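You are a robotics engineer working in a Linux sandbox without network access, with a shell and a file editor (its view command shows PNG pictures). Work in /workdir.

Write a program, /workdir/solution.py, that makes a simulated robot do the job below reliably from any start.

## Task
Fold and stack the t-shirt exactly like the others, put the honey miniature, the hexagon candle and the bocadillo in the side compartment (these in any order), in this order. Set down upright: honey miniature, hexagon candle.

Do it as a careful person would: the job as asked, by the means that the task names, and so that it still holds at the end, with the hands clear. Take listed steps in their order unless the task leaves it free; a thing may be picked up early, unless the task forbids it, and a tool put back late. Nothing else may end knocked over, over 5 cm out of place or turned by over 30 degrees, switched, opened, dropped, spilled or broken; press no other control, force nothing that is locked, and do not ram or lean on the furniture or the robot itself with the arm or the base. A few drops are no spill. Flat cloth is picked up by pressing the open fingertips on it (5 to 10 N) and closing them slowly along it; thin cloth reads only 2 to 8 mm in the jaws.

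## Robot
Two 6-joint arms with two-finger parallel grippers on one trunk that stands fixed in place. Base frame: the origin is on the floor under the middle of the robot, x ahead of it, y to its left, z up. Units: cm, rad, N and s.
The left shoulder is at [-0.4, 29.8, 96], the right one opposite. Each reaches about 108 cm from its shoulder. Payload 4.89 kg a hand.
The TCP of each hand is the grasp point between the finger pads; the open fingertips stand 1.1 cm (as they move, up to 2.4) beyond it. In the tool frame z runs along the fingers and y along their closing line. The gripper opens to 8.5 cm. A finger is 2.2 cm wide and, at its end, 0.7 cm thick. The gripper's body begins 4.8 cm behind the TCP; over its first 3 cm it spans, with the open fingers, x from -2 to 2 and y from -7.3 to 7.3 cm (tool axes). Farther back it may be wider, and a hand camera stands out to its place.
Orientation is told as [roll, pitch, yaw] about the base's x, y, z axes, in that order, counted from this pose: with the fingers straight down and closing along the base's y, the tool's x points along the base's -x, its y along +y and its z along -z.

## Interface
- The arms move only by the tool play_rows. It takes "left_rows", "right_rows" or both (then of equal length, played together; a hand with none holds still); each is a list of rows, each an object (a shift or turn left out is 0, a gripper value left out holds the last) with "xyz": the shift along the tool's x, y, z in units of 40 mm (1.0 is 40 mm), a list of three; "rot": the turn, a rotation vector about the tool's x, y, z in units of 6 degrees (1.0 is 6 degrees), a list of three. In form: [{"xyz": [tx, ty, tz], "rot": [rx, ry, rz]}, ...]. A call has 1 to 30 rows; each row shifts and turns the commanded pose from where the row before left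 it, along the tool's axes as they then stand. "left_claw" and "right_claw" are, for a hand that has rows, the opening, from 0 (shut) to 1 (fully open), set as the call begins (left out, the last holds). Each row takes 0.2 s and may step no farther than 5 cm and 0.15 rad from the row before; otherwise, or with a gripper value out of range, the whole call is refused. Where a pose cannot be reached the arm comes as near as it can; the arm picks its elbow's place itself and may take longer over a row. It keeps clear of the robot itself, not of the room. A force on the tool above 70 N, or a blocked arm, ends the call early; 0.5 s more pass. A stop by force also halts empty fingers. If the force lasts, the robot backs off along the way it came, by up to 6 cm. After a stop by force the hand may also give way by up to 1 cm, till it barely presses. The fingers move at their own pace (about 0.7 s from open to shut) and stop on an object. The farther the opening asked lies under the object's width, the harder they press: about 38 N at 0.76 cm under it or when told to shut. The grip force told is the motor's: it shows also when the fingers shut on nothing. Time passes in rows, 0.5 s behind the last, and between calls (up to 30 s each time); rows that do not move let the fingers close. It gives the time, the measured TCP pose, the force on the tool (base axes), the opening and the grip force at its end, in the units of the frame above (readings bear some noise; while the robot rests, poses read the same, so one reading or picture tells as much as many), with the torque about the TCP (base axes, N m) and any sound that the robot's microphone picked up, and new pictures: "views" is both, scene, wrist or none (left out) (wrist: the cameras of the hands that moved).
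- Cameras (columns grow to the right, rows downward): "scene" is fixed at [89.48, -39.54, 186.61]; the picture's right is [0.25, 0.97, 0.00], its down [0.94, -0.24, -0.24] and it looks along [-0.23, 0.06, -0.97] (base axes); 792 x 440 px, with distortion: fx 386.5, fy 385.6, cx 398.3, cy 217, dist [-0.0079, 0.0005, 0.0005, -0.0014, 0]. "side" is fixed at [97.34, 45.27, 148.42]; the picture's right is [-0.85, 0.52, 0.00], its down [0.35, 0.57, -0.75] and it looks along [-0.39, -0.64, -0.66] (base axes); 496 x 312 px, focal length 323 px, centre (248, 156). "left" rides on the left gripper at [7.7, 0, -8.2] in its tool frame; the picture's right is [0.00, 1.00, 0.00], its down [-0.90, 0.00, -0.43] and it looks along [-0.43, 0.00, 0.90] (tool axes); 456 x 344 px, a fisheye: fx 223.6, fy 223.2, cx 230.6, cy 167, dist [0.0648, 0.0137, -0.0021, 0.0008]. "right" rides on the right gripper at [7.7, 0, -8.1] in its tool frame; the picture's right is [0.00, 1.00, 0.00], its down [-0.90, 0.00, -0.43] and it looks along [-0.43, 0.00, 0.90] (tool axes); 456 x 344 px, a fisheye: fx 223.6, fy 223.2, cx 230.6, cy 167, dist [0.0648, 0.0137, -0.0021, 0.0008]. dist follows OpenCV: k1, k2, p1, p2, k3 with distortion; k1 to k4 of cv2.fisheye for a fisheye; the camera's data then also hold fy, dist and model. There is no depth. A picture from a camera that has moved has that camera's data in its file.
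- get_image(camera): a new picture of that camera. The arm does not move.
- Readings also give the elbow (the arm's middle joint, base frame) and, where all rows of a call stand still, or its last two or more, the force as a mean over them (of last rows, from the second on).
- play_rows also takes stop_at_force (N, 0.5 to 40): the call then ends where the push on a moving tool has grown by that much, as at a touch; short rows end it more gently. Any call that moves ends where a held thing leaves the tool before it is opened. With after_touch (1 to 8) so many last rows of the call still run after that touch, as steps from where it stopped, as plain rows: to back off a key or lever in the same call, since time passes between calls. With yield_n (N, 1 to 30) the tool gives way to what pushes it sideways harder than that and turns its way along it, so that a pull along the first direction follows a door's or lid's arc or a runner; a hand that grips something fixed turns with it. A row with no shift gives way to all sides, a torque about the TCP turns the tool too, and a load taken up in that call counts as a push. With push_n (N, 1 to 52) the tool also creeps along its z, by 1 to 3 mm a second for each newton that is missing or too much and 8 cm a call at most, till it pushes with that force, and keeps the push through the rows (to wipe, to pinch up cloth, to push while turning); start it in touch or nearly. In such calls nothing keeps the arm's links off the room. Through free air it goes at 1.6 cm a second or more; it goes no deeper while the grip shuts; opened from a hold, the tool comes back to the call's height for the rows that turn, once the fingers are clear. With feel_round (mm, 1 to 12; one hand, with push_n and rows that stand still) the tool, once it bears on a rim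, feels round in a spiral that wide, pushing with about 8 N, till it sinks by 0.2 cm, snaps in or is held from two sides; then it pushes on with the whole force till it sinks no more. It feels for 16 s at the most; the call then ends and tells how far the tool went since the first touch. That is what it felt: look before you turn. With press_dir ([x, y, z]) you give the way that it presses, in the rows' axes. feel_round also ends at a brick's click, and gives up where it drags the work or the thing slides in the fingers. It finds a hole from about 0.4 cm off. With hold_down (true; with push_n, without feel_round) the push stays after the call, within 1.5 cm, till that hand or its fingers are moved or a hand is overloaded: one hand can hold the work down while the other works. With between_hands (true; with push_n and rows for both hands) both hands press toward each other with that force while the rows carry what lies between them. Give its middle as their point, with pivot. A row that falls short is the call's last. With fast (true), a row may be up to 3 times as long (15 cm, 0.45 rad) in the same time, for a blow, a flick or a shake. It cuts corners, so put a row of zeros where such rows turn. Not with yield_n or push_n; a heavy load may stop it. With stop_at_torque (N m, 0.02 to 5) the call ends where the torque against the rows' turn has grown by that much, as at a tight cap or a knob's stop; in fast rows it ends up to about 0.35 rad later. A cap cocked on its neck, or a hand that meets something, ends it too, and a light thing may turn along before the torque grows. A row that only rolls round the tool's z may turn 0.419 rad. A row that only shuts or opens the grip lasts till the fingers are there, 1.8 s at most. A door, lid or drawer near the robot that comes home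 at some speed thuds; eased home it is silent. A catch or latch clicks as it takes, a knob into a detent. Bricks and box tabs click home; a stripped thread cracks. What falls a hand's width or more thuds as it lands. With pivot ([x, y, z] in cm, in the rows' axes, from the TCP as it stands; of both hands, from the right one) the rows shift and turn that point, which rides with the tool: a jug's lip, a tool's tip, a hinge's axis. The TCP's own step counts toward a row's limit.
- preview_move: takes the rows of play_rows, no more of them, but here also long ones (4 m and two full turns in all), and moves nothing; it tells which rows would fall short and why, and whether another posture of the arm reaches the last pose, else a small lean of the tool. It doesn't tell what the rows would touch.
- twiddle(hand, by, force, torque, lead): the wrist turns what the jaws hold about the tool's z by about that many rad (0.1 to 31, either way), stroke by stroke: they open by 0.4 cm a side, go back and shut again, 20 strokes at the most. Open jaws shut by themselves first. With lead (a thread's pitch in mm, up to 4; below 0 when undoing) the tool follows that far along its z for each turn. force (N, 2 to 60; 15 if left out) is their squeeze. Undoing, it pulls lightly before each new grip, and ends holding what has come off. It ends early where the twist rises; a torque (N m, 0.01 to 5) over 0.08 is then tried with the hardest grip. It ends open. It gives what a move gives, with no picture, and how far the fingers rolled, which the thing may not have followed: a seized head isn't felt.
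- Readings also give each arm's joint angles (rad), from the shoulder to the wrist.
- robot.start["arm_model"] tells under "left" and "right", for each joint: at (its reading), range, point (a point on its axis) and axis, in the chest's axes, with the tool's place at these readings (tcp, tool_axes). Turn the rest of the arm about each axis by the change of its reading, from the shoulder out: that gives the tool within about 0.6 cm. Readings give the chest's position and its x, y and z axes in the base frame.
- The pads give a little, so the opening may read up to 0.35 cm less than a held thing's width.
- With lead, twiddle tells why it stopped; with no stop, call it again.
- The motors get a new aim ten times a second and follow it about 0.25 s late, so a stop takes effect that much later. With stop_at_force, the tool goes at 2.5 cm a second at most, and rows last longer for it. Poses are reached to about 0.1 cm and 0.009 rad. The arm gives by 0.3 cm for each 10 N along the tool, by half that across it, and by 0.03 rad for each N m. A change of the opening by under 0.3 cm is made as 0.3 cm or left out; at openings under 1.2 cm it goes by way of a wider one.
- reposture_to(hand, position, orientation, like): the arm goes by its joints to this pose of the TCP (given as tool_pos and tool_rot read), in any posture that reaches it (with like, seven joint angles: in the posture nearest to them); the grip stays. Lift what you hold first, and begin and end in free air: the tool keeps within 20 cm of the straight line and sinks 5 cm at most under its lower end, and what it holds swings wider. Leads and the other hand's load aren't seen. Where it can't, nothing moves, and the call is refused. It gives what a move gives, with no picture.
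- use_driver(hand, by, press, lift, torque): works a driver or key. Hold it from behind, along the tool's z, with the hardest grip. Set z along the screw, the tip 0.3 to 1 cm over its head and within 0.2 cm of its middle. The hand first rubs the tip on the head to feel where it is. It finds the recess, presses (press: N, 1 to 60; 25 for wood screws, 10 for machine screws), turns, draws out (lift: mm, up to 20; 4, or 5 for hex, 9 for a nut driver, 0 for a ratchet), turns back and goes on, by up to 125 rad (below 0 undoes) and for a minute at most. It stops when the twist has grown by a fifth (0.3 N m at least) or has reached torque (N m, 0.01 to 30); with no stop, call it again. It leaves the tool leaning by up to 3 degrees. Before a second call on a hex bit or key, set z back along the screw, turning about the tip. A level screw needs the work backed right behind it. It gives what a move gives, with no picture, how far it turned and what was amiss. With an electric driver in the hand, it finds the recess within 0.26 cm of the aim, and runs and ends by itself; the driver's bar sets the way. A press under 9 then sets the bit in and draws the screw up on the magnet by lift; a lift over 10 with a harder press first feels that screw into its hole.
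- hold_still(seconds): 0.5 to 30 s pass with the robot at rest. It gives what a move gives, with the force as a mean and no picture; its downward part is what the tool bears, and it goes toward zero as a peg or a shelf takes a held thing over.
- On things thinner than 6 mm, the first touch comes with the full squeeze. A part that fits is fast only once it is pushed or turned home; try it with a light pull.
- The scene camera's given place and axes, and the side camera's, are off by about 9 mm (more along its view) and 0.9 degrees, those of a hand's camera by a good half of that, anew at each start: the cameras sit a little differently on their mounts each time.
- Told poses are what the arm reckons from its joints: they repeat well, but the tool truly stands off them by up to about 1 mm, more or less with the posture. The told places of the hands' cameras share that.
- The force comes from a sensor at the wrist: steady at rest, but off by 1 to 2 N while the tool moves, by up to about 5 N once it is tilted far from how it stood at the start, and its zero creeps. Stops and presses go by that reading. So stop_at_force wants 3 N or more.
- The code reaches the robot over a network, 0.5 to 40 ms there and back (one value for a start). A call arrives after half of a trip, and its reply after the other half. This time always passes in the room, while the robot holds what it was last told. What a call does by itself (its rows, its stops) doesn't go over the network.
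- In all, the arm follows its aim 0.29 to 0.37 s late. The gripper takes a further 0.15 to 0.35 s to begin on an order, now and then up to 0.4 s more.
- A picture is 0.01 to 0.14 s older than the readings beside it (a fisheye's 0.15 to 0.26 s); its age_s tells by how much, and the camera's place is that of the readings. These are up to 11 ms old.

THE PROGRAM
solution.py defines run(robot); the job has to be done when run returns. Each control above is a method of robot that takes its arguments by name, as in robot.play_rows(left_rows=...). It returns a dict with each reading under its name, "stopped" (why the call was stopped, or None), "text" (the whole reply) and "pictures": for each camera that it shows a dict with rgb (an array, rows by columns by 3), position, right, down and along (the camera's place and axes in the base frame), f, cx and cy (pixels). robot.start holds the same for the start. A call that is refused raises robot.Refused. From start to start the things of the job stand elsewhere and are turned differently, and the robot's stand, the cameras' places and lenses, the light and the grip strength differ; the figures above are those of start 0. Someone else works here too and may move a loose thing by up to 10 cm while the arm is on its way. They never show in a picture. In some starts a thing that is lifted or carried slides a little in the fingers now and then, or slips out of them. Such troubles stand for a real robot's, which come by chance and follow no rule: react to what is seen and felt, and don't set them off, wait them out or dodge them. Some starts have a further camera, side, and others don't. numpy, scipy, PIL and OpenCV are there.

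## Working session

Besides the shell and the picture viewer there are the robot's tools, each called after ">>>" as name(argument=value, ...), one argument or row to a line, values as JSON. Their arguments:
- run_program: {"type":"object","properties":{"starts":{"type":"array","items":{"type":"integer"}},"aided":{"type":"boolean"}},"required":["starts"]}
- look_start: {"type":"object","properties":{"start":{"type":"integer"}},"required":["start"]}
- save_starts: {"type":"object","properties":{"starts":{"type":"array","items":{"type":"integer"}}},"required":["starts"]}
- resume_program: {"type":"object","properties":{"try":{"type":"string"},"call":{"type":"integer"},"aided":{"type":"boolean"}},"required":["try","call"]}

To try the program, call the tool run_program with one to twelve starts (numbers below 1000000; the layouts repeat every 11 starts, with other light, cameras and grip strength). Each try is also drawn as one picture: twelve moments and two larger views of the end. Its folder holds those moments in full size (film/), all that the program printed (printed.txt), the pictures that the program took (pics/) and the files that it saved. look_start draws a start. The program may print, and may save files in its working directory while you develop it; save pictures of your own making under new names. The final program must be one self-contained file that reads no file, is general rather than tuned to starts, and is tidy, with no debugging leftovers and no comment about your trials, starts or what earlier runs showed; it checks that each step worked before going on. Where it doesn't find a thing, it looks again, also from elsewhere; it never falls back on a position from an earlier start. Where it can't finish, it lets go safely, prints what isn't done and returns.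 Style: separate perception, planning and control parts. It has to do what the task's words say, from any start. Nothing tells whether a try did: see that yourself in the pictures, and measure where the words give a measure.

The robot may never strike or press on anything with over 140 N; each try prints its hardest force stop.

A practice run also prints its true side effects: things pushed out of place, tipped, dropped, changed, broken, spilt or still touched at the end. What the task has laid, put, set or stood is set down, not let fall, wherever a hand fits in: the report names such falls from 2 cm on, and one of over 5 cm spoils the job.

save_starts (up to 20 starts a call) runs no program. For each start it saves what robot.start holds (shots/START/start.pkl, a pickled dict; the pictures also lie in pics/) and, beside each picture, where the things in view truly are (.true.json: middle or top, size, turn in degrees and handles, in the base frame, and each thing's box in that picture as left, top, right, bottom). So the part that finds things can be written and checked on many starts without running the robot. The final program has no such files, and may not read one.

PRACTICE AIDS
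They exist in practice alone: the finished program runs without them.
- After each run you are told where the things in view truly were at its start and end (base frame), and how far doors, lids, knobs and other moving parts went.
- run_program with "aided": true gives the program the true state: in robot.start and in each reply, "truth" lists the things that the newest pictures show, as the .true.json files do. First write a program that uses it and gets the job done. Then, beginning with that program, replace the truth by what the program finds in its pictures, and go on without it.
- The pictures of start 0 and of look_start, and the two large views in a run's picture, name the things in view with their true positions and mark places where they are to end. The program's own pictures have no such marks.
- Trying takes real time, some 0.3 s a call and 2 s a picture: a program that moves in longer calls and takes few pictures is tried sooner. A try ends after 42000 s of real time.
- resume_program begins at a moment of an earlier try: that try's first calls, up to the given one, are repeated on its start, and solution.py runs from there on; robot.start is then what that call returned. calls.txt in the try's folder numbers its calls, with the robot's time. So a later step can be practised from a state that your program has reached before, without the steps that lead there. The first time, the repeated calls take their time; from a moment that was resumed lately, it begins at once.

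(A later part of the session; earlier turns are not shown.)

```bash
cd /workdir/dev; cat src/60_planning.py src/70_control.py
```

```text
# ======================================================================================
# Planning
# ======================================================================================

def radial(hand, xy):
    """Heading from an arm's base to a place."""
    return azimuth(np.asarray(xy)[:2] - ARM_BASE[hand][:2])


def radius(hand, points):
    return np.linalg.norm(np.asarray(points)[..., :2] - ARM_BASE[hand][:2], axis=-1)


def natural_yaw(hand, xy, yaw, period=2 * np.pi):
    """Of the yaws that serve equally well, the one that twists the wrist least."""
    return radial(hand, xy) + wrap(yaw - radial(hand, xy), period)


def arm_state(hand, p):
    """The reach that an arm has to spare at a pose, and its wrist's roll."""
    position, axes = tcp_of(p)
    wrist = position - 24.2 * axes[:, 2] - ARM_BASE[hand]
    plane = azimuth(wrist) + SIDE[hand] * np.arcsin(13.3 / max(np.hypot(*wrist[:2]), 14))
    normal = np.r_[heading(plane + np.pi / 2), 0]
    out = unit(np.cross(axes[:, 2], normal))
    spare = 81.6 - np.linalg.norm(wrist - 10 * out + SIDE[hand] * 13.3 * normal)
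    return spare, np.arctan2(axes[:, 1] @ out, -axes[:, 0] @ out)


def within_reach(hand, p):
    """The same place of the fingertips, with as much more outward lean and as much less twist as the arm needs."""
    if arm_state(hand, p)[0] < 0.7:
        outward = np.r_[0, 0, 0, 0, heading(radial(hand, p))]
        low, high = 0.0, max(0.0, 1.15 + (p[2] - 96) / 100 - p[4:] @ outward[4:])
        for _ in range(9):
            middle = (low + high) / 2
            low, high = (low, middle) if arm_state(hand, p + outward * middle)[0] >= 0.7 else (middle, high)
        p = p + outward * high
    twist = p[3] - radial(hand, p)
    roll = wrap(arm_state(hand, p)[1] + twist) - twist
    return p + np.r_[0, 0, 0, roll - np.clip(roll, -2.95, 2.95), 0, 0]


def pinch_pose(hand, xy, z, yaw, width, lean=0.0, play=1.3):
    """Both open fingertips on a surface at height z, as near to the wished yaw and lean as the arm can."""
    options = [(turn, tilt) for turn in np.arange(-play, play + 0.01, 0.1) for tilt in np.arange(-0.6, 0.61, 0.1)]
    for turn, tilt in sorted(options, key=lambda o: o[0] ** 2 + 2 * (o[1] - lean) ** 2):
        lift = 1.1 * abs(np.sin(tilt)) - finger_retreat(width) * np.cos(tilt)
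        p = pose(xy, z + lift, natural_yaw(hand, xy, yaw + turn), tilt)
        spare, roll = arm_state(hand, p)
        if spare > 1 and abs(roll) < 2.8 and arm_state(hand, p + 4 * UP)[0] > 1:
            return p
    return None


def camera_pose(hand, xy, z, turn=0.0, back=0.0, side=0.0, lean=0.0):
    """Fingertips at height z with the camera `back` short of straight above a place; from afar it leans to see it."""
    yaw = radial(hand, xy) + turn
    tips = Frame(xy, yaw)((side, CAMERA_MOUNT[0] - back))
    outward, excess = heading(radial(hand, tips)), radius(hand, tips) - np.clip(radius(hand, tips), 36, 98)
    p = pose(tips - excess * outward, z, yaw, lean)
    p[4:] += outward * np.arctan2(max(excess, 0), z - TABLE_Z + 6)
    return p


def hang_pose(hand):
    xy = (68, SIDE[hand] * 20)
    return pose(xy, 155, -SIDE[hand] * 0.3, 1.25, radial(hand, xy))


def trajectory(aims, ways, pace):
    """For each hand that the ways name, its poses row by row. The hands pass each way together."""
    hands = [hand for hand in HANDS if any(hand in way for way in ways)]
    poses, times, last = {hand: [aims[hand]] for hand in hands}, [0.0], dict(aims)
    for way in ways:
        change = {hand: way.get(hand, last[hand]) - last[hand] for hand in hands}
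        parts = 1 + int(max(np.linalg.norm(c * [1, 1, 1, 10, 10, 10]) for c in change.values()) / 3)
        for share in np.arange(1, parts + 1) / parts:
            rows = 1e-6
            for hand in hands:
                poses[hand].append(within_reach(hand, last[hand] + change[hand] * share))
                step = poses[hand][-1] - poses[hand][-2]
                turn = abs(step[3]) + np.linalg.norm(step[4:])
                rows = max(rows, (np.linalg.norm(step[:3]) + TIP * np.linalg.norm(step[4:])) / pace.step, turn / pace.turn)
            times.append(times[-1] + rows)
        last.update(way)
    ticks = np.linspace(0, times[-1], int(np.ceil(times[-1])) + 1)
    window = np.ones(int(np.ceil(pace.smooth)))
    window[[0, -1]] -= (len(window) - pace.smooth) / 2

    def rounded(values):
        padded = np.pad(np.interp(ticks, times, values), len(window) - 1, "edge")
        return np.convolve(padded, window / window.sum(), "valid")[1:]

    return {hand: np.apply_along_axis(rounded, 0, np.array(poses[hand])) for hand in hands}


def rows_along(start, poses):
    """The rows of play_rows that lead from a pose through others."""
    rows, (position, axes) = [], tcp_of(start)
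    for next_position, next_axes in map(tcp_of, poses):
        rows.append({"xyz": (axes.T @ (next_position - position) / 4).tolist(),
                     "rot": (Rotation.from_matrix(axes.T @ next_axes).as_rotvec() / np.radians(6)).tolist()})
        position, axes = next_position, next_axes
    return rows


def crowding(*margins):
    """A cost that grows steeply as any margin runs out; margins are summed over their last axis."""
    return sum(np.exp(-np.clip(margin, -30, 30) / 1.5).sum(-1) for margin in margins)


def placements(xs, ys, headings):
    return np.stack(np.meshgrid(xs, ys, np.radians(headings) - np.pi / 2), -1).reshape(-1, 3)


def seen_from(trials, points):
    """Points of the room in the axes of each of the placements."""
    offsets = np.asarray(points)[None] - trials[:, None, :2]
    cos, sin = np.cos(trials[:, 2:]), np.sin(trials[:, 2:])
    return np.stack([cos * offsets[..., 0] + sin * offsets[..., 1], cos * offsets[..., 1] - sin * offsets[..., 0]], -1)


class LaySites:
    """Places to lay the shirt out: its shoulders on bare table and within reach, its sweep clear of the gifts."""

    COLLAR = np.array([0.0, 41.0])
    SHOULDERS = np.array([(-SHOULDER_X, 39.5), (SHOULDER_X, 39.5)]) - COLLAR
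    NECK = np.array([(-7, 42), (0, 43), (7, 42)]) - COLLAR
    BODY = np.array([(15, 2), (24, 32), (-24, 32), (0, 14), (-15, 25)]) - COLLAR
    SWEEP = np.array([(15, 2), (26, 33), (17.4, 42.7), (7.4, 47.2), (-3, 46.8), (-15, 40), (-25, 32)]) - COLLAR

    def __init__(self, table, gifts):
        trials = placements(np.arange(25, 105.0), np.arange(-80, 60.0), np.arange(172, 261, 4))
        cost = 0.3 * (trials[:, 2] - np.radians(135)) ** 2
        for hand, shoulder, farthest in (("right", self.SHOULDERS[0], 104), ("left", self.SHOULDERS[1], 108)):
            hold = DIAGONAL[hand] - self.COLLAR
            begin = hold + (LAY_RUN + 1) * heading(np.pi / 2 - HANG_SKEW)
            radii = radius(hand, placed(np.array([shoulder, hold, begin]), trials))
            cost += crowding((100, farthest, 110) - radii, radii[:, 2:] - 30)
        trials, cost = trials[cost < 10], cost[cost < 10]
        for points, margin in ((self.SHOULDERS, 3), (self.NECK, 0), (self.BODY, -5)):
            cost += crowding(-outside(table, placed(points, trials)) - margin)
        if len(gifts):
            cost += crowding(outside(self.SWEEP, seen_from(trials, gifts)) - 4.2)
        best = np.argsort(cost)[:20000]
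        self.trials, self.cost = trials[best], cost[best]
        self.bare = placed(np.vstack([self.SHOULDERS, self.NECK]), self.trials)

    def beside(self, hamper):
        """The shirt's frame at the best site beside the hamper, and that site's cost."""
        cost = self.cost + crowding(outside(hamper_outline(hamper), self.bare) - (3.5, 3.5, 0, 0, 0))
        x, y, turn = self.trials[cost.argmin()]
        return Frame((x, y), turn + np.pi / 2).moved(*-self.COLLAR), float(cost.min())


def pile_margin(hampers):
    """Reach to spare for folding on the pile, for each placement of the hamper."""
    left, right = np.moveaxis(placed(np.array([(-17.2, -8.6), (5.3, 4.0)]), hampers), 1, 0)
    return np.c_[104 - radius("left", left), 88 - radius("right", right)]


def as_placement(frame):
    return np.r_[frame.origin, frame.angle - np.pi / 2]


def hamper_route(start, goal, gifts):
    """Frames through which to slide the hamper so that it keeps clear of the gifts."""
    a, b = as_placement(start), as_placement(goal)
    b[2] = a[2] + wrap(b[2] - a[2])
    box, shares = rectangle(*np.array(HAMPER_SIZE) / 2), np.linspace(0, 1, 12)[:, None]

    def path(via):
        return np.vstack([a + (via - a) * shares, via + (b - via) * shares[1:]])

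    def cost(via):
        length = distance(a, via) + distance(via, b) + 10 * (abs(via[2] - a[2]) + abs(b[2] - via[2]))
        return length / 20 + (crowding(outside(box, seen_from(path(via), gifts)) - 6).max() if len(gifts) else 0)

    detours = np.stack(np.meshgrid(np.arange(-15, 16, 3), np.arange(-15, 16, 3), (-0.3, 0, 0.3)), -1).reshape(-1, 3)
    return [Frame(p[:2], p[2] + np.pi / 2) for p in path(min((a + b) / 2 + detours, key=cost))]


def working_place(hamper, table, gifts, sites):
    """Where the hamper has to stand for both hands to fold on its pile; None if it may stay."""
    if pile_margin(as_placement(hamper)[None]).min() > -2:
        return None
    trials = placements(np.arange(45, 100, 2.0), np.arange(-30, 40, 2.0), np.arange(195, 236, 5))
    cost = crowding(pile_margin(trials), -outside(table, trials[:, None, :2]) - 11)
    cost += np.linalg.norm(trials[:, :2] - hamper.origin, axis=1) / 200 + np.abs(wrap(trials[:, 2] - as_placement(hamper)[2]))
    if len(gifts):
        cost += crowding(outside(rectangle(*np.array(HAMPER_SIZE) / 2), seen_from(trials, gifts)) - 5.5)
    options = [(cost[i], Frame(trials[i, :2], trials[i, 2] + np.pi / 2)) for i in np.argsort(cost)[:150]]
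    return min(options, key=lambda option: option[0] + sites.beside(option[1])[1])[1]


def protruding_grip(footprint):
    """The point of a heap's outline that stands out most."""
    tip = footprint.outline[np.linalg.norm(footprint.outline - footprint.middle, axis=1).argmax()]
    inward = unit(footprint.middle - tip)
    return Grip(tip + 1.2 * inward, inward, False)


def sleeve_grip(footprint):
    """A dropped shirt's sleeves end at opposite ends of the heap; the one across from its point lays it face up."""
    outward = heading(azimuth(protruding_grip(footprint).inward) - 0.4)
    tip = footprint.outline[(footprint.outline @ outward).argmax()]
    return Grip(Frame(tip, azimuth(outward))((0.5, -1.1)), -outward, True)


def catch_pose(hand, cloth, bite):
    """Level fingers round the lowest corner of the hanging shirt, from the side where least other cloth gets between."""
    tip = lowest_point(cloth)
    low = cloth[cloth[:, 2] < tip[2] + bite + 1.6]
    natural = 1.1 * radial(hand, tip)

    def cost(turn):
        across, ahead = Frame(tip, natural + turn).local(low).T
        foreign = (np.hypot(across, ahead) > 2.5) & (np.abs(across) < 5) & (ahead < 3.2)
        return 0.05 * foreign.sum() + abs(turn + SIDE[hand] * 0.4)

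    yaw = natural + min(np.arange(-0.6, 0.51, 0.1) * SIDE[hand], key=cost)
    return pose(tip[:2] + 2.2 * heading(yaw), tip[2] + bite, yaw, np.pi / 2)


def shoulder_pinches(shirt, hamper, width):
    """For each hand, how far from the middle it pinches the shoulder line and its pose there; None if one can't."""
    pinches = {}
    for hand in HANDS:
        for x in SHOULDER_X + np.array([0, -0.5, 0.5, -1, 1, -1.5, 1.5, -2, -2.5, -3]):
            place = shirt((SIDE[hand] * x, top_edge(x) - 1.7 + width / 2))
            if outside(hamper_outline(hamper), place - shirt.y * width / 2) > 2.8 and radius(hand, place) < 103:
                p = pinch_pose(hand, place, TABLE_Z - 0.05, azimuth(-SIDE[hand] * shirt.x), width, 0.1)
                if p is not None:
                    pinches[hand] = x, p + np.r_[0, 0, 0.05 * width, 0, -0.1 * shirt.y]
                    break
    return pinches if len(pinches) == 2 else None


def gift_yaw(hand, gift, neighbours, wished):
    """The yaw at which to take a gift: square to its sides, the fingers clear of its neighbours."""
    def cost(yaw):
        fingers = Frame(gift.place, yaw)([(-4, 0), (4, 0)])
        gaps = [np.linalg.norm(fingers - neighbour, axis=1) - 4 for neighbour in neighbours]
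        return crowding(*gaps) + 0.1 * abs(yaw - wished)

    yaws = gift.angle + np.arange(0, np.pi - 0.01, gift.kind.symmetry or np.pi / 12)
    return min((natural_yaw(hand, gift.place, yaw, np.pi) for yaw in yaws), key=cost)


def low_route(start, goal, neighbours, pile):
    """A point through which to carry a gift just above the hamper's rim, past the pile and other gifts; and the cost."""
    vias = (start + goal) / 2 + np.stack(np.meshgrid(np.arange(-30, 31, 1.5), np.arange(-30, 31, 1.5)), -1).reshape(-1, 1, 2)
    shares = np.linspace(0.1, 1, 10)[:, None]
    paths = np.hstack([start + (vias - start) * shares, goal + (vias - goal) * shares])
    gaps = [outside(pile(rectangle(*PILE_HALF)), paths) - 6] + [np.linalg.norm(paths - n, axis=-1) - 6 for n in neighbours]
    cost = (np.linalg.norm(vias - start, axis=-1) + np.linalg.norm(vias - goal, axis=-1))[:, 0]
    cost += 8 * crowding(np.min(gaps, -1).T)
    return vias[cost.argmin(), 0], float(cost.min())


# ======================================================================================
# Control
# ======================================================================================

class Arms:
    """Moves of the two hands, and what they feel. A way is a dict of poses by hand."""

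    def __init__(self, robot):
        self.robot = robot
        self.reading = robot.start
        self.aim = {hand: np.zeros(6) for hand in HANDS}
        self._take_stock(HANDS)

    def _take_stock(self, hands):
        for hand in hands:
            self.aim[hand] = pose_of(np.array(self.reading[hand + "_tool_pos"]), self.reading[hand + "_tool_rot"],
                                     self.aim[hand][3])

    def width(self, hand):
        return self.reading[hand + "_width"]

    def force(self, hand):
        return np.array(self.reading[hand + "_force"])

    def holds_cloth(self, hand):
        return 0.04 < self.width(hand) < THICKEST_CLOTH

    def span(self):
        return float(np.linalg.norm(self.aim["left"][:3] - self.aim["right"][:3]))

    def _play(self, rows, jaws, **options):
        """One call of rows; False if it ended early."""
        for hand in rows:
            options[hand + "_rows"] = rows[hand]
            if jaws is not None:
                options[hand + "_claw"] = float(np.clip(jaws / OPEN, 0, 1))
        self.reading = self.robot.play_rows(**options)
        complete = not (self.reading["stopped"] or "short by" in self.reading["text"] or "would meet" in self.reading["text"])
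        if not complete:
            self._take_stock(rows)
        return complete

    def attempt(self, *ways, pace=PLAIN, jaws=None, rest=0, **options):
        """Go through the ways, then keep still for `rest` rows; False if the move ended early."""
        paths = {hand: np.pad(path, ((0, rest), (0, 0)), "edge") for hand, path in trajectory(self.aim, ways, pace).items()}
        if pace.step > 5 or pace.turn > 0.15:
            options["fast"] = True
        for first in range(0, len(next(iter(paths.values()))), 30):
            rows = {hand: rows_along(self.aim[hand], path[first:first + 30]) for hand, path in paths.items()}
            self.aim.update({hand: path[first:first + 30][-1] for hand, path in paths.items()})
            if not self._play(rows, jaws, **options):
                return False
        return True

    def go(self, *ways, **options):
        """Go through the ways; it is a setback if the hands end far from the last of them."""
        if not self.attempt(*ways, **options):
            if any(np.linalg.norm(self.aim[hand][:3] - p[:3]) > 3 for hand, p in ways[-1].items()):
                raise Setback(self.reading["stopped"] or "an arm fell short of its aim")

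    def move(self, hand, *poses, **options):
        self.go(*({hand: p} for p in poses), **options)

    def travel(self, way, rest=0):
        """Bring empty hands to a way, first up and clear of what stands on the table."""
        risen = {hand: self.aim[hand] + UP * max(0, min(p[2], TABLE_Z + 17) - self.aim[hand][2]) for hand, p in way.items()}
        self.attempt(risen, way, pace=BRISK, jaws=OPEN, rest=rest)

    def set_jaws(self, hands, width):
        self._play({hand: [{}] for hand in hands}, width)

    def let_go(self, hands, width, back, up):
        """Open just enough, draw the fingers out along themselves, and rise."""
        self.set_jaws(hands, width)
        drawn = {hand: self.aim[hand] - np.r_[tool_axes(self.aim[hand])[:, 2] * back, 0, 0, 0] for hand in hands}
        self.attempt(drawn, {hand: p + UP * up for hand, p in drawn.items()}, pace=Pace(6, 0.14, 1))

    def touch_down(self, hand, depth, force=3):
        """Sink until something bears the hand; False if nothing does."""
        return not self.attempt({hand: self.aim[hand] - UP * depth}, pace=FEELING, stop_at_force=force)

    def _press(self, way, force):
        free = {hand: self.force(hand)[2] for hand in way}
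        self.go(way)
        for _ in range(5):
            lacking = {hand: force - (self.force(hand)[2] - free[hand]) for hand in way}
            if max(lacking.values()) < 1:
                break
            self.go({hand: self.aim[hand] - UP * np.clip((lacking[hand] + 2) * 0.05, 0, 0.3) for hand in way})

    def pinch(self, way, width, force, farther, wanted=None):
        """Press open fingertips on cloth and shut them. A hand that gets less than wanted tries again farther in."""
        hands, wanted = list(way), wanted or dict.fromkeys(way, FIRM_CLOTH)
        self.go({hand: p + UP * 12 for hand, p in way.items()}, {hand: p + UP * 2 for hand, p in way.items()},
                pace=BRISK, jaws=width)
        for tries_left in (2, 1, 0):
            self._press(way, force)
            self.set_jaws(way, 0)
            way = {hand: p + shift(farther[hand]) for hand, p in way.items() if self.width(hand) < wanted[hand]}
            if not way or not tries_left:
                break
            self.set_jaws(way, 1.5)
            self.go({hand: self.aim[hand] + UP * 2.5 for hand in way})
            self.go({hand: p + UP * 2 for hand, p in way.items()}, jaws=width, rest=3)
        if not all(self.holds_cloth(hand) for hand in hands):
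            self.let_go(hands, 2.5, 0, 10)
            raise Setback("a pinch did not get the cloth alone")

    def carry(self, *ways, **options):
        """Go through the ways with cloth in every hand that moves."""
        self.go(*ways, **options)
        if not all(self.holds_cloth(hand) for hand in ways[-1]):
            raise Setback("the cloth slipped out")

    def stretch(self, most, step, tension):
        """Draw the hands apart until the cloth between them is taut."""
        apart = np.r_[unit(self.aim["left"][:3] - self.aim["right"][:3]), 0, 0, 0]
        slack = self.force("right") - self.force("left")
        for _ in range(round(most / step)):
            self.carry({hand: self.aim[hand] + apart * SIDE[hand] * step / 2 for hand in HANDS})
            if (self.force("right") - self.force("left") - slack) @ apart[:3] / 2 > tension:
                break

    def grasp(self, hand, width):
        """Close on a rigid thing of about this width, firmly but not hard; False if there is none."""
        for squeeze in (0.45, 0.8, 1.15):
            self.set_jaws([hand], width - squeeze)
            if self.reading[hand + "_grip_force"] > 12:
                return True
        return False
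```

```bash
cd /workdir/dev; cat src/80_scene.py src/85_shirt.py
```

```text
# ======================================================================================
# The job
# ======================================================================================

class Scene:
    """What the robot knows of the table, and the looks by which it learns it."""

    OVERLOOKS = ((44, 42, 0.2), (55, 20, -0.3), (35, 70, -0.4))
    # height, turn, back, side and lean of the views that calibrate a hand's camera
    CALIBRATION = ((95, -0.6, 30, 0, 0.7), (98, -2.7, 8, 0, 0), (112, -1.5, 14, 10, 0), (92, 0, 6, 10, 0),
                   (100, 1.5, 10, -8, 0), (112, 2.7, 14, 0, 0), (95, 0.6, 30, 0, 0.7), (112, 0, 16, 0, 0))

    def __init__(self, robot, arms):
        self.robot, self.arms = robot, arms
        self.errors = {}
        self.table = self.hamper = self.pile_z = self.pile_in_hamper = None
        self.gifts = []

    @property
    def pile(self):
        return self.hamper.moved(*self.pile_in_hamper)

    @property
    def gift_places(self):
        return [spot.place for spot in self.gifts]

    def camera(self, name):
        return Camera(self.robot.get_image(camera=name)["pictures"][name], self.errors.get(name))

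    def look(self, hand, xy, z, turn=0.0, back=0.0, side=0.0, lean=0.0):
        """A picture of a place from above. The other hand, if it is empty and near, makes room."""
        way, other = {hand: camera_pose(hand, xy, z, turn, back, side, lean)}, OTHER[hand]
        if distance(self.arms.aim[other], xy) < 44 and not self.arms.holds_cloth(other):
            aside = xy[:2] + 45 * unit(ARM_BASE[other][:2] + (30, SIDE[other] * 20) - xy[:2])
            way[other] = pose(aside, 106, radial(other, xy), 0.3)
        self.arms.travel(way, rest=3)
        return self.camera(hand)

    def park(self, *hands):
        self.arms.travel({hand: pose((35, SIDE[hand] * 62), 112, 0) for hand in hands})

    def overlooks(self):
        """Pictures of the whole table from one vantage after another."""
        cameras = []
        for x, y, inward in self.OVERLOOKS:
            self.arms.travel({hand: pose((x, SIDE[hand] * y), 128, -SIDE[hand] * inward) for hand in HANDS}, rest=3)
            cameras += [self.camera(name) for name in self.robot.start["pictures"]]
            yield cameras

    def survey(self):
        """Find the pile, the hamper, the table and the gifts, and calibrate the hands' cameras on the way."""
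        for cameras in self.overlooks():
            rough = spot_pile(cameras)
            close = rough is not None and self._measure_pile(rough)
            self.table = find_table(cameras + close, rough) if close else None
            if self.table is not None:
                self.gifts = spot_gifts(close, self.table, self.pile)
                self.find_gifts(self.nearest_hand(self.gift_places or [rough]), len(GIFT_KINDS))
                return
        raise Setback("no pile of folded shirts in sight")

    def _measure_pile(self, rough):
        """Look at the pile's logo from all round with either hand; gives the pictures, or none if it is no pile."""
        logo, spread, cameras = np.r_[rough, TABLE_Z + 4.65], (5, 5, 0.25), []
        for hand in sorted(HANDS, key=lambda hand: radius(hand, rough)):
            self.park(OTHER[hand])
            pictures = [self.look(hand, logo, *view).picture for view in self.CALIBRATION]
            fit = calibrate(pictures, logo, spread)
            if fit is not None:
                (self.errors[hand], logo), spread = fit, 0.1
                cameras = [Camera(picture, fit[0]) for picture in pictures] + cameras
        if not cameras:
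            return []
        pile, misfit = fit_pile(cameras[-1], logo)
        self.hamper, _ = fit_hamper(cameras[-1], [pile.moved(4.7), pile.moved(-4.7, 0, np.pi)])
        self.pile_in_hamper = (*self.hamper.local(pile.origin), wrap(pile.angle - self.hamper.angle))
        self.pile_z = logo[2] + 0.05
        return cameras if misfit < 1 else []

    @staticmethod
    def nearest_hand(places):
        return min(HANDS, key=lambda hand: radius(hand, places).max())

    def follow_hamper(self, camera):
        """Take the hamper's place from a picture if that plainly shows it elsewhere than believed."""
        _, believed = fit_hamper(camera, [self.hamper], 0.5, 0.02)
        if believed < 0.05:
            hamper, contrast = fit_hamper(camera, [self.hamper], 11, 0.4)
            if contrast > max(0.05, 1.4 * believed):
                self.hamper = hamper

    def find_gifts(self, hand, count, packed=()):
        """Look for so many loose gifts: where they were last seen, then all round the hamper."""
        areas = [np.mean(self.gift_places, 0)] if self.gifts else []
        areas += list(self.hamper([(0, 26), (24, 14), (-24, 14), (26, -14), (-26, -14), (0, -26)]))
        cameras = []
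        for area in areas:
            if outside(self.table, area) < 5 and radius(hand, area) < 105:
                cameras += [self.look(hand, area, 106, 0, back, side) for back, side in ((11, 0), (3, -8), (3, 8))]
                self.gifts = [spot for spot in spot_gifts(cameras, self.table, self.pile)
                              if all(distance(spot.place, place) > 3 for place in packed)]
                if len(self.gifts) >= count:
                    break

    def find_shirt(self):
        """The footprint of the loose shirt, seen from the near side and from above its far end."""
        for cameras in self.overlooks():
            rough = spot_loose_cloth(cameras, self.table, self.pile)
            if rough is not None:
                views = [self.look("right", rough, 108, back=16)]
                beyond = rough + 8 * heading(radial("right", rough))
                views += [self.look("right", beyond, 95, -2.75, 8, 0, -0.45)]
                footprint = cloth_footprint(views, rough, self.pile)
                if footprint is not None:
                    return footprint
        raise Setback("no loose shirt in sight")


class HamperMover:
    """Slides the hamper by its end wall to where both hands can work in it, and back home."""

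    HAND = "left"
    WALL = (HAMPER_SIZE[0] / 2 - 0.4, 4.15)

    def __init__(self, arms, scene):
        self.arms, self.scene = arms, scene
        self.home = scene.hamper

    def is_at(self, goal, tolerance):
        hamper = self.scene.hamper
        return distance(hamper.origin, goal.origin) < tolerance and abs(wrap(hamper.angle - goal.angle)) < tolerance / 20

    def bring(self, goal, tolerance):
        for _ in range(4):
            if self.is_at(goal, tolerance):
                return
            self._slide(hamper_route(self.scene.hamper, goal, self.scene.gift_places))
            camera = self.scene.look(self.HAND, goal.origin, 112, back=16)
            self.scene.hamper, _ = fit_hamper(camera, [goal], 11, 0.5)
        if not self.is_at(goal, tolerance):
            raise Setback("the hamper would not slide")

    def _slide(self, route):
        hand, arms = self.HAND, self.arms
        yaw = natural_yaw(hand, route[0](self.WALL), route[0].angle, np.pi)
        lean = 0.45 if max(radius(hand, frame(self.WALL)) for frame in route) > 88 else 0.0
        poses = [pose(frame(self.WALL), RIM_Z - 2, yaw + frame.angle - route[0].angle, lean) for frame in route]
        arms.travel({hand: poses[0] + UP * 12})
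        arms.move(hand, poses[0] + UP * 4, jaws=3.6, rest=2)
        arms.move(hand, poses[0])
        arms.set_jaws([hand], 0)
        if arms.width(hand) > 0.3:
            arms.attempt(*({hand: p} for p in poses[1:]), pace=SLIDING)
        arms.let_go([hand], 2.6, 0, 12)


class ShirtFolder:
    """From a heap to a folded shirt on the pile. After a setback it begins again from what it then holds or sees."""

    ROUNDS = 4
    MIDDLE_X = -6.7         # pile frame: where the middle of the doubled shirt is laid,
    HEM_Y = 7.3             # and its hem
    SIDE_LINE = 10.2        # from the shirt's middle to the line along which it is lifted again
    LINE_Y = {"right": 4.0, "left": -8.6}

    def __init__(self, arms, scene, mover):
        self.arms, self.scene, self.mover = arms, scene, mover
        self.sites = LaySites(scene.table, scene.gift_places)
        self.working_place = working_place(scene.hamper, scene.table, scene.gift_places, self.sites)
        self.next_grip = None       # where to take the shirt up again, if that is known
        self.true_ends = set()      # the hands that hold their own end of the diagonal
        self.untouched = True
        self.on_pile = False

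    def fold(self):
        """True once the shirt lies neatly on the pile."""
        for _ in range(self.ROUNDS):
            try:
                holder = self.take_up()
                if self.working_place is not None:
                    self.mover.bring(self.working_place, 2.5)
                self.take_diagonal(holder)
                self.lay_double(*self.take_shoulders(self.lay_out()))
                self.fold_sides()
                if self.is_neat():
                    return True
            except Setback as setback:
                print("Setback with the shirt:", setback)
        return False

    def take_up(self):
        """Let the shirt hang from one hand, and tell which."""
        arms = self.arms
        holder = next((hand for hand in ("right", "left") if arms.holds_cloth(hand)), None)
        if holder is None:
            holder = "right"
            self._pinch_loose_shirt()
        self.next_grip, self.on_pile = None, False
        self.true_ends &= {holder}
        if arms.width(OTHER[holder]) < 2:
            arms.let_go([OTHER[holder]], 4, 8, 4)
        top, waiting = hang_pose(holder), self._side_view(OTHER[holder], hang_pose(holder), 0, 40)
        if distance(arms.aim[OTHER[holder]], waiting) > 1:
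            arms.travel({OTHER[holder]: waiting + UP * 6})
        arms.carry({holder: arms.aim[holder] + UP * np.clip(135 - arms.aim[holder][2], 0, 20)},
                   {holder: top - UP * 15}, {holder: top}, pace=SWAYLESS)
        return holder

    def _pinch_loose_shirt(self):
        arms, scene = self.arms, self.scene
        grips = [self.next_grip] if self.next_grip is not None else []
        if not grips:
            footprint = scene.find_shirt()
            grips = [sleeve_grip(footprint)] * self.untouched + [protruding_grip(footprint)]
            grips += [Grip(footprint.middle, grips[-1].inward, False)]
        self.next_grip, self.untouched = None, False
        for grip in grips:
            p = pinch_pose("right", grip.place, TABLE_Z - 0.1, natural_yaw("right", grip.place, azimuth(grip.inward), np.pi), 4)
            if p is not None:
                break
        else:
            raise Setback("the shirt lies out of reach")
        if outside(hamper_outline(scene.hamper), grip.place) < 3:
            arms.travel({"right": p + UP * 18})
            arms.move("right", p + UP * 9, jaws=4)
            arms.touch_down("right", 9, 4)
            p = arms.aim["right"]
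        arms.pinch({"right": p}, 4, 3, {"right": 0.7 * grip.inward})
        self.true_ends = {"right"} if grip.on_sleeve else set()

    @staticmethod
    def _side_view(hand, top, turn, away):
        yaw = 1.1 * radial(hand, top) + SIDE[hand] * turn
        return pose(top[:2] + (2, 0) - away * heading(yaw), 106, yaw, 1.05)

    def take_diagonal(self, holder):
        """The lowest point of a shirt that hangs from a sleeve is the far hem corner, and the other way round."""
        self._catch_lowest(OTHER[holder])
        if holder not in self.true_ends:
            holder = OTHER[holder]
            self._change_heights(holder)
            self._catch_lowest(OTHER[holder])
        self.true_ends = set(HANDS)

    def _catch_lowest(self, hand):
        arms, top = self.arms, self.arms.aim[OTHER[hand]]
        for bite in (1.4, 1.9, 2.5):
            cameras = []
            for turn in (0.55, 0.15, -0.25, -0.65):
                arms.move(hand, self._side_view(hand, top, turn, 20), pace=BRISK, jaws=OPEN, rest=2)
                cameras.append(self.scene.camera(hand))
            cloth = hanging_cloth(cameras, top)
            if cloth is None:
                continue
            p = catch_pose(hand, cloth, bite)
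            back = -shift(heading(p[3]))
            arms.move(hand, p + 9 * back - 4.5 * UP, p - 4 * UP, p, pace=Pace(5, 0.3, 2))
            arms.set_jaws([hand], 0)
            if arms.width(hand) >= FIRM_CLOTH:
                return
            arms.set_jaws([hand], OPEN)
            arms.move(hand, p - 4 * UP, p + 14 * back - 4 * UP)
        raise Setback("the lowest corner was not caught")

    def _swing(self, middle, across, slopes, leans):
        """Ways that turn the slack line between the hands about its middle, which travels to a new place."""
        start = (self.arms.aim["left"][:3] + self.arms.aim["right"][:3]) / 2
        ways = []
        for share, slope, lean in zip(np.linspace(0, 1, len(slopes) + 1)[1:], slopes, leans):
            half = 22.5 * np.r_[across * np.cos(slope), np.sin(slope)]
            ways.append({hand: self._hold(hand, start + (middle - start) * share + SIDE[hand] * half, lean) for hand in HANDS})
        return ways

    @staticmethod
    def _hold(hand, point, lean):
        return pose(point, point[2], radial(hand, point) - SIDE[hand] * 0.5, lean)

    def _change_heights(self, rising):
        """The low hand rises and the high one sinks and lets go."""
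        top, across = hang_pose(rising), np.array([0.0, 1.0])
        middle = top[:3] - 22.5 * np.r_[SIDE[rising] * across * np.cos(0.9), np.sin(0.9)]
        ways = self._swing(middle, across, SIDE[rising] * np.array([-0.9, -0.3, 0.3, 0.9]), [1.2] * 4)
        ways[-1][rising] = top
        self.arms.carry(*ways, pace=SWAYLESS)
        self.arms.let_go([OTHER[rising]], OPEN, 10, 0)
        self.arms.move(OTHER[rising], self._side_view(OTHER[rising], top, 0.55, 28), pace=BRISK, rest=8)

    def lay_out(self):
        """Stretch the diagonal and drag the shirt flat, collar first; gives its frame as it then lies."""
        arms, scene = self.arms, self.scene
        site, _ = self.sites.beside(scene.hamper)
        ends = {hand: site(DIAGONAL[hand]) for hand in HANDS}
        track = Frame((ends["left"] + ends["right"]) / 2, site.angle - HANG_SKEW)
        high = np.sign(arms.aim["left"][2] - arms.aim["right"][2])
        arms.carry(*self._swing(np.r_[track((0, LAY_RUN)), 111], track.x, (0.87 * high, 0.35 * high, 0.087), (1.04, 0.97, 0.9)),
                   pace=SWAYLESS)
        arms.stretch(9, 1.5, 1.3)
        half = arms.span() / 2 - 0.4

        def way(run, height, lean):
            poses = {}
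            for hand in HANDS:
                lowest = 6.5 if outside(hamper_outline(scene.hamper), ends[hand]) < 7 else 3
                place = track((SIDE[hand] * half, run + track.local(ends[hand])[1] * (height < 8)))
                poses[hand] = self._hold(hand, np.r_[place, TABLE_Z + max(height + SIDE[hand] * 2.15, lowest)], lean)
            return poses

        arms.go(way(LAY_RUN, 27, 0.75), way(LAY_RUN - 7, 19, 0.7), way(4, 8.1, 0.6), way(0, 3, 0.55), pace=LOWERING)
        arms.let_go(HANDS, 4, 5, 6)
        self.true_ends = set()
        for back, side in ((16, 0), (6, -8)):
            camera = scene.look("right", site((0, 36)), 112, 0, back, side)
            scene.follow_hamper(camera)
            shirt, misfit, face_up = fit_collar(camera, site, scene.pile)
            if misfit < GOOD_COLLAR and face_up:
                self.next_grip = Grip(shirt((-SHOULDER_X - 3, top_edge(SHOULDER_X + 3) - 1.5)), -shirt.y, False)
                return shirt
        if misfit < GOOD_COLLAR:
            self.next_grip = Grip(shirt((SHOULDER_X, top_edge(SHOULDER_X) - 1.5)), -shirt.y, False)
            raise Setback("it lies face down")
        self.next_grip = Grip(ends["right"] + track.x, track.x, False)
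        raise Setback("its shoulders do not lie flat")

    def take_shoulders(self, shirt):
        """Pinch both shoulders and lift; gives where each hand holds the shirt, and its yaw against the shirt's."""
        arms, width = self.arms, 3.0
        pinches = shoulder_pinches(shirt, self.scene.hamper, width)
        if pinches is None:
            raise Setback("its shoulders are out of reach")
        arms.pinch({hand: p for hand, (_, p) in pinches.items()}, width, 4, dict.fromkeys(HANDS, -0.4 * shirt.y))
        self.next_grip = None
        arms.carry(*({hand: arms.aim[hand] + shift(-10 * shirt.y, z) for hand in HANDS} for z in (24, 42)), pace=SWAYLESS)
        return ({hand: np.array([SIDE[hand] * x, top_edge(x) - 0.9]) for hand, (x, _) in pinches.items()},
                {hand: wrap(p[3] - azimuth(-SIDE[hand] * shirt.x)) for hand, (_, p) in pinches.items()})

    def lay_double(self, holds, twists):
        """Lay the lower half on the pile, hem first, and bring the shoulders back over it, so the chest is on top."""
        arms, pile, top = self.arms, self.scene.pile, self.scene.pile_z
        middle, length = (holds["left"] + holds["right"]) / 2
        half = holds["left"][0] - middle

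        def way(y, z, lean=0.0):
            poses = {}
            for hand in HANDS:
                longer, inward = holds[hand][1] - length, -SIDE[hand] * pile.x
                place = pile((self.MIDDLE_X + middle + SIDE[hand] * half, y + longer * (z < 6)))
                poses[hand] = np.r_[place, top + z + longer * (z >= 6),
                                    natural_yaw(hand, place, azimuth(inward) + 0.7 * twists[hand]),
                                    inward * (0.25 + max(0, z - 15) / 100) - pile.y * lean]
            return poses

        arms.carry(way(self.HEM_Y - 2.5, length + 8), way(self.HEM_Y + 5, length + 4.5), pace=SWAYLESS)
        arms.stretch(3, 1.0, 0.9)
        half = arms.span() / 2 - 0.2
        crease = (self.HEM_Y - 30.3) / 2
        upright, end = length - (self.HEM_Y - crease) - 0.8, 11.3 - (NECK_Y - length)
        arms.carry(way(self.HEM_Y + 5, length + 0.5), way(self.HEM_Y - 17, length - 9.2), way(crease - 1.2, upright), pace=LOWERING)
        arms.go(way(crease + 0.5 * upright, 0.68 * upright, 0.45), way(end - 2, 4, 0.9), way(end, 1.9, 0.9), pace=LAYING)
        arms.let_go(HANDS, 2.5, 3.4, 10)
        self.next_grip = Grip(pile((self.MIDDLE_X - 1, 8.5)), -pile.y, False)

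    def fold_sides(self):
        """Lift the doubled shirt along one side line, then lay it from the far sleeve on, so both sides fold under."""
        arms, scene, width = self.arms, self.scene, 5.5
        for back, side in ((16, 0), (6, 8)):
            camera = scene.look("right", scene.pile((self.MIDDLE_X, 0)), 112, 0, back, side)
            scene.follow_hamper(camera)
            logo = logo_point(camera, scene.pile((self.MIDDLE_X, 0)), scene.pile_z + 1.0)
            if logo is not None:
                break
        else:
            raise Setback("the chest print does not show on the doubled shirt")
        pile, top = scene.pile, scene.pile_z
        middle = pile.local(logo) - LOGO_AT
        pinches = {hand: pinch_pose(hand, pile(middle + (self.SIDE_LINE, self.LINE_Y[hand])), top + 0.2,
                                    pile.angle + np.pi * (hand == "right"), width, 0.4, 0.3) for hand in HANDS}
        if any(p is None for p in pinches.values()):
            raise Setback("the side line is out of reach")
        arms.pinch(pinches, width, 7, {hand: 0.7 * SIDE[hand] * pile.y for hand in HANDS}, {"right": 0.46, "left": 0.28})
        self.next_grip = None
        ys = {hand: pile.local(arms.aim[hand])[1] - middle[1] - 0.3 for hand in HANDS}

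        def way(x, z, lean=0.0):
            return {hand: np.r_[pile((x, ys[hand])), top + z, p[3], p[4:] * (1 - lean / 2) - pile.x * lean]
                    for hand, p in pinches.items()}

        hanging, across = 35.65 - width / 2, 21.25 - width / 2
        arms.carry(way(middle[0] + self.SIDE_LINE - 3, 12), way(6, hanging + 1.5), way(9, hanging + 1.5), pace=Pace(4.5, 0.14, 4))
        slack = arms.span()
        arms.stretch(2.4, 0.8, 1.0)
        ys = {hand: y - SIDE[hand] * (arms.span() - slack - 0.3) / 2 for hand, y in ys.items()}
        end = self.SIDE_LINE - 0.97 * width / 2
        arms.carry(way(9, hanging - 1), way(-PILE_HALF[0] - 3, across, 0.2), pace=LOWERING)
        arms.go(way(0.48 * across - PILE_HALF[0], 0.7 * across, 0.6), way(end - 2, 4.6, 1.0), way(end, 2.2, 1.0), pace=LAYING)
        arms.let_go(HANDS, 2.2, 4.5, 10)
        self.next_grip, self.on_pile = Grip(pile((-5, 9.5)), -pile.y, False), True
        self._pat()

    def _pat(self):
        """Press the creases down at the four corners."""
        pile = self.scene.pile
        for x in (7.3, -7.0):
            pats = {hand: pinch_pose(hand, pile((x, y)), self.scene.pile_z + 1.1, pile.angle + np.pi * (hand == "right"), 0, 0.4, 0.3)
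                    for hand, y in (("right", 6.0), ("left", -8.5))}
            pats = {hand: p for hand, p in pats.items() if p is not None}
            if pats:
                above = {hand: p + UP * 7 for hand, p in pats.items()}
                self.arms.go(above, pace=BRISK, jaws=3)
                self.arms.attempt(pats, pace=LOWERING)
                self.arms.go(above)

    def is_neat(self):
        scene = self.scene
        overhang, offset = judge_fold(scene.look("right", scene.pile.origin, 112, back=14), scene.pile, scene.pile_z)
        return overhang < 2.3 and offset < 2.3

    def put_down(self):
        """Lower whatever cloth the hands still hold onto the free part of the table."""
        arms = self.arms
        holders = [hand for hand in HANDS if arms.holds_cloth(hand)]
        if holders:
            holder, site = holders[-1], self.sites.beside(self.scene.hamper)[0]
            if len(holders) > 1:
                arms.let_go(holders[:1], 4, 8, 4)
                self.scene.park(holders[0])
            place = site((-4 * SIDE[OTHER[holder]], 30))
            arms.attempt({holder: arms.aim[holder] + UP * max(0, 130 - arms.aim[holder][2])},
                         *({holder: pose(place, z, radial(holder, place), 0.6)} for z in (130, TABLE_Z + 6)), pace=SWAYLESS)
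            arms.let_go([holder], 4, 0, 15)
```

```bash
cd /workdir/dev; cat src/90_gifts.py; cat harness.py tweak.py rep.py sub.py build.py; cat ../solution.py
```

```text
class GiftPacker:
    """Carries the gifts into the side compartment, upright and no higher than its rim demands."""

    TRIES = 9
    SLOT_PITCH = 8.3

    def __init__(self, arms, scene):
        self.arms, self.scene = arms, scene
        self.packed = []

    def missing(self):
        names = [gift.kind.name for gift in self.packed]
        return [kind.name for kind in GIFT_KINDS if kind.name not in names] if len(names) < len(GIFT_KINDS) else []

    def slots(self):
        return self.scene.hamper([(COMPARTMENT_X, y) for y in (-self.SLOT_PITCH, 0, self.SLOT_PITCH)])

    def pack(self):
        scene = self.scene
        hand = scene.nearest_hand(scene.gift_places + list(self.slots()))
        scene.park(OTHER[hand])
        unsure = True
        for _ in range(self.TRIES):
            taken = [gift.place for gift in self.packed]
            if unsure or not scene.gifts:
                scene.follow_hamper(scene.look(hand, scene.hamper.origin, 112, back=14))
                scene.find_gifts(hand, len(GIFT_KINDS) - len(taken), taken)
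            if not scene.gifts:
                return
            try:
                self._pack_one(hand, taken)
                unsure = False
            except Setback as setback:
                print("Setback with a gift:", setback)
                self.arms.let_go([hand], min(self.arms.width(hand) + 1.5, OPEN), 0, 12)
                unsure = True
            if not self.missing():
                return

    def _pack_one(self, hand, taken):
        arms, scene = self.arms, self.scene
        free = [slot for slot in self.slots() if all(distance(slot, place) > 5.5 for place in taken)]
        if not free:
            raise Setback("no room in the compartment")
        slot = max(free, key=lambda slot: distance(slot, np.mean(scene.gift_places, 0)))

        def neighbours(spot):
            return taken + [other.place for other in scene.gifts if other is not spot]

        spot = min(scene.gifts, key=lambda spot: low_route(spot.place, slot, neighbours(spot), scene.pile)[1])
        gift = self._inspect(hand, spot.sign, spot.place)
        if gift is None:
            raise Setback("it does not stand upright where it was seen")
        if not self._in_compartment(gift):
            self._carry(hand, gift, slot, neighbours(spot))
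            gift = self._inspect(hand, spot.sign, slot)
            if gift is None or not self._in_compartment(gift):
                raise Setback("it does not stand in the compartment")
        scene.gifts = [other for other in scene.gifts if other is not spot]
        self.packed.append(gift)

    def _in_compartment(self, gift):
        x, y = self.scene.hamper.local(gift.place)
        return abs(x - COMPARTMENT_X) < 3 and abs(y) < HAMPER_SIZE[1] / 2 - 2.2

    def _inspect(self, hand, sign, place):
        for back, side in ((3, 0), (0, 4), (1, -4)):
            gift = fit_gift(self.scene.look(hand, place, 93, 0, back, side), sign, place, BOARD_Z)
            if gift is not None:
                return gift
        return None

    def _carry(self, hand, gift, slot, neighbours):
        arms, scene, width = self.arms, self.scene, gift.kind.width
        over_foot = max(0.4, gift.kind.height - 3.4) - finger_retreat(width)
        final_yaw = natural_yaw(hand, slot, scene.hamper.angle, np.pi)
        yaw = gift_yaw(hand, gift, neighbours, final_yaw)
        grip = pose(gift.place, BOARD_Z + over_foot, yaw)
        arms.move(hand, grip + UP * 11, grip + UP * 6, pace=BRISK, jaws=width + 2.5)
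        arms.move(hand, grip, pace=LOWERING)
        if not arms.grasp(hand, width):
            raise Setback("the jaws closed on nothing")
        via, _ = low_route(gift.place, slot, neighbours, scene.pile)
        z = RIM_Z + 1.1 + over_foot
        arms.move(hand, pose(gift.place, z, yaw), pose(via, z, final_yaw), pose(slot, z, final_yaw),
                  pose(slot, HAMPER_FLOOR_Z + 1.4 + over_foot, final_yaw), pace=CARRYING)
        if arms.reading[hand + "_grip_force"] < 5:
            raise Setback("it slipped out")
        arms.touch_down(hand, 2.4)
        arms.let_go([hand], arms.width(hand) + 1.5, 0, 12)


def run(robot):
    arms = Arms(robot)
    scene = Scene(robot, arms)
    packer = GiftPacker(arms, scene)
    undone = ["fold the t-shirt neatly onto its pile"]
    try:
        scene.survey()
        mover = HamperMover(arms, scene)
        folder = ShirtFolder(arms, scene, mover)
        if folder.fold():
            undone = []
        folder.put_down()
        if folder.on_pile:
            packer.pack()
        undone.append("bring the hamper back to its place")
        mover.bring(mover.home, 3)
        undone.pop()
    except (Setback, robot.Refused) as trouble:
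        print("Stopped:", trouble)
    scene.park(*HANDS)
    undone += [f"put the {name} in the side compartment" for name in packer.missing()]
    print("Not done: " + "; ".join(undone) if undone else "Done.")
"""dev only: runs main.run with logging and picture capture"""
import sys, time, pickle, inspect, traceback, numpy as np, importlib, os
np.set_printoptions(precision=2, suppress=True, linewidth=220)
def short(v):
    if type(v).__name__ == 'Frame': return f'F({v.origin[0]:.1f},{v.origin[1]:.1f},{np.degrees(v.angle)%360:.1f})'
    if type(v).__name__ == 'GiftKind': return v.name[:5]
    if isinstance(v, np.ndarray): return str(v) if v.size < 13 else f'arr{v.shape}'
    if isinstance(v, (float, np.floating)): return f'{v:.3g}'
    if isinstance(v, dict): return '{' + ' '.join(f'{k[0]}:{short(x)}' for k, x in v.items()) + '}'
    if isinstance(v, (list, tuple)): return '(' + ' '.join(short(x) for x in v[:8]) + ')'
    return str(v) if v is None or isinstance(v, (int, str, bool, np.bool_)) else type(v).__name__
class Proxy:
    def __init__(s, robot, M):
        s.r = robot; s.M = M; s.Refused = robot.Refused; s.start = {k: v for k, v in robot.start.items() if k != 'truth'}; s.last = robot.start
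        s.f = open('log.txt', 'a'); s.t0 = time.time(); s.calls = 0; s.n = 0; s.scene = None; s.save = True
    def say(s, *a): print(f"#{s.calls} [{s.last['clock']:.0f}s r{time.time()-s.t0:.0f}]", *a, file=s.f, flush=True)
    def state(s): return ' '.join(f"{h[0].upper()}{np.array(s.last[h+'_tool_pos'])} F{np.round(s.last[h+'_force'],1)} w{s.last[h+'_width']}" for h in ('left', 'right'))
    def where(s):
        names = [f.f_code.co_name for f, _ in traceback.walk_stack(None) if f.f_code.co_filename.endswith('main.py')]
        return next((n for n in names if n not in ('camera', 'look', '<listcomp>', '_play', 'attempt', 'go', 'move', 'carry', 'set_jaws', 'travel')), '').strip('_')
    def play_rows(s, **k):
        s.last = r = s.r.play_rows(**k); s.calls += 1
        bad = [l for l in r['text'].split('\n') if 'out of reach' in l or 'short' in l or 'would meet' in l]
        if bad: s.say('  !!', s.where(), bad[0][:220])
        if r['stopped']: s.say('  !!' if 'stop_at_force' not in k else '  touch', s.where(), r['stopped'][:110], s.state())
        w = s.where()
        if w in ('press', 'stretch', 'grasp') or any(k.get(h+'_claw') == 0 for h in ('left', 'right')): s.say('    ', w, s.state(), *([f"g{r['left_grip_force']}/{r['right_grip_force']}"] if w == 'grasp' else []))
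        return {k: v for k, v in r.items() if k != 'truth'}
    def get_image(s, camera, tag=None):
        r = s.r.get_image(camera=camera); s.calls += 1; sc = s.scene
        if s.save:
            d = {'pic': r['pictures'][camera], 'truth': r.get('truth'), 'error': sc and sc.errors.get(camera), 'state': {k: v for k, v in s.last.items() if k not in ('pictures', 'text', 'truth')}}
            if sc and sc.pile_in_hamper: d['pile'] = (sc.pile.origin, sc.pile.angle); d['pile_z'] = sc.pile_z; d['table'] = sc.table
            pickle.dump(d, open(f'{s.n:03d}{tag or s.where()}_{camera}.pkl', 'wb')); s.n += 1
        return {k: v for k, v in r.items() if k != 'truth'}
    def extra(s, tag):
        for c in ('scene', 'side'):
            if c in s.start['pictures']: s.get_image(c, tag)
def instrument(M, p, snaps=()):
    def wrap_fn(owner, name, show_args=False):
        f = getattr(owner, name)
        def g(*a, **k):
            if owner is not M: p.say('>', name)
            if name == 'survey': p.scene = a[0]
            t = time.process_time()
            try: r = f(*a, **k)
            except M.Setback as e: p.say('< SETBACK', name, e, p.state()); raise
            if owner is M: p.say('  ', name, short(r), f'cpu{time.process_time()-t:.1f}')
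            else: p.say('<', name, short(r), p.state())
            if name in snaps: p.extra('after_' + name.strip('_'))
            return r
        setattr(owner, name, g)
    for n in 'spot_pile calibrate fit_pile fit_hamper spot_gifts spot_loose_cloth sleeve_grip protruding_grip lowest_point catch_pose fit_collar shoulder_pinches judge_fold fit_gift working_place'.split(): wrap_fn(M, n)
    for c, names in ((M.Scene, 'survey find_shirt'), (M.HamperMover, '_slide'), (M.ShirtFolder, 'take_up _catch_lowest _change_heights lay_out take_shoulders lay_double fold_sides _pat put_down'), (M.GiftPacker, '_carry')):
        for n in names.split(): wrap_fn(c, n)
    st = M.Arms.stretch
    def stretch(self, *a):
        st(self, *a); p.say('   span', round(self.span(), 1))
        if 'stretch' in snaps: p.extra('stretch_' + inspect.stack()[1].function)
    M.Arms.stretch = stretch
def run(robot, start):
    import main as M, tweak
    p = Proxy(robot, M); tweak.apply(M, start, p); instrument(M, p, tweak.SNAPS)
    try: M.run(p)
    except Exception: p.say(traceback.format_exc()); print('CRASH')
    p.extra('end'); p.say('end')
SNAPS = ('take_up', '_slide', 'stretch', 'lay_double', '_change_heights')
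def limit(M, p, latest):
    f = M.ShirtFolder.take_up
    def take_up(self):
        if p.last['clock'] > latest: raise M.Setback('dev limit')
        return f(self)
    M.ShirtFolder.take_up = take_up
def apply(M, start, p):
    M.ShirtFolder.ROUNDS = 2; limit(M, p, 105)
"""rep.py run tags [box] : plan views in the pile frame + truth numbers"""
import sys; from main import *; from data import *
run=sys.argv[1]; tags=sys.argv[2].split(','); cell=float(os.environ.get('CELL',.13)); box=eval(os.environ.get('BOX','(-17,17,-17,17)'))
starts=sys.argv[3:] or sorted((d.split('start')[-1] for d in glob.glob(f'/workdir/runs/{run}_start*')),key=int); ims=[]
for s in starts:
    for tag in tags:
        for d in load(run,s,tag+'_(left|right)'):
            T=Frame(*d['pile']); cam=Camera(d['pic'],d['error']); im,px=rgbplan(cam,T,box,d['pile_z']+(1.5 if 'neat' in tag else .8),cell); t=truth([d],'yellow t-shirt')
            cv2.polylines(im,[px(T(rectangle(*PILE_HALF)))],True,(255,0,0),1)
            if t:
                c=T.local(np.array(t['corners'])); k=np.array(t['own_corners']+[t['neck']])
                cv2.polylines(im,[px(np.array(t['corners']))],True,(0,0,255),1)
                for i,p in enumerate(k): cv2.putText(im,str(i),tuple(px(p)+[-3,4]),0,.35,(0,0,0),1)
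                e=np.linalg.norm(c-np.roll(c,1,0),axis=1)[:2]
                print(s,tag[:6],'x %.1f..%.1f y %.1f..%.1f'%(c[:,0].min(),c[:,0].max(),c[:,1].min(),c[:,1].max()),'size',np.sort(e).round(1),'top %.1f'%(t['top_z']-79.2),'own',*[f'({a:.1f},{b:.1f},{z-79.2:.1f})' for (a,b),z in zip(T.local(k),k[:,2])])
            ims.append(label(im,f'{s} {tag[:6]}'))
save(ims,int(os.environ.get('COLS',6)))
def sub(f,a,b):
    import glob
    f=glob.glob('/workdir/dev/src/'+f+'*')[0]; s=open(f).read(); assert s.count(a)==1,(f,a,s.count(a)); open(f,'w').write(s.replace(a,b))
#!/usr/bin/env python3
import glob
src=''.join(open(f).read() for f in sorted(glob.glob('/workdir/dev/src/*.py'))).rstrip()+'\n'
open('/workdir/dev/main.py','w').write(src)
import sys, os, re
sys.path.insert(0, '/workdir/dev')
def run(robot):
    import harness
    m = re.search(r'start(\d+)', os.getcwd())
    harness.run(robot, int(m.group(1)) if m else 0)
```

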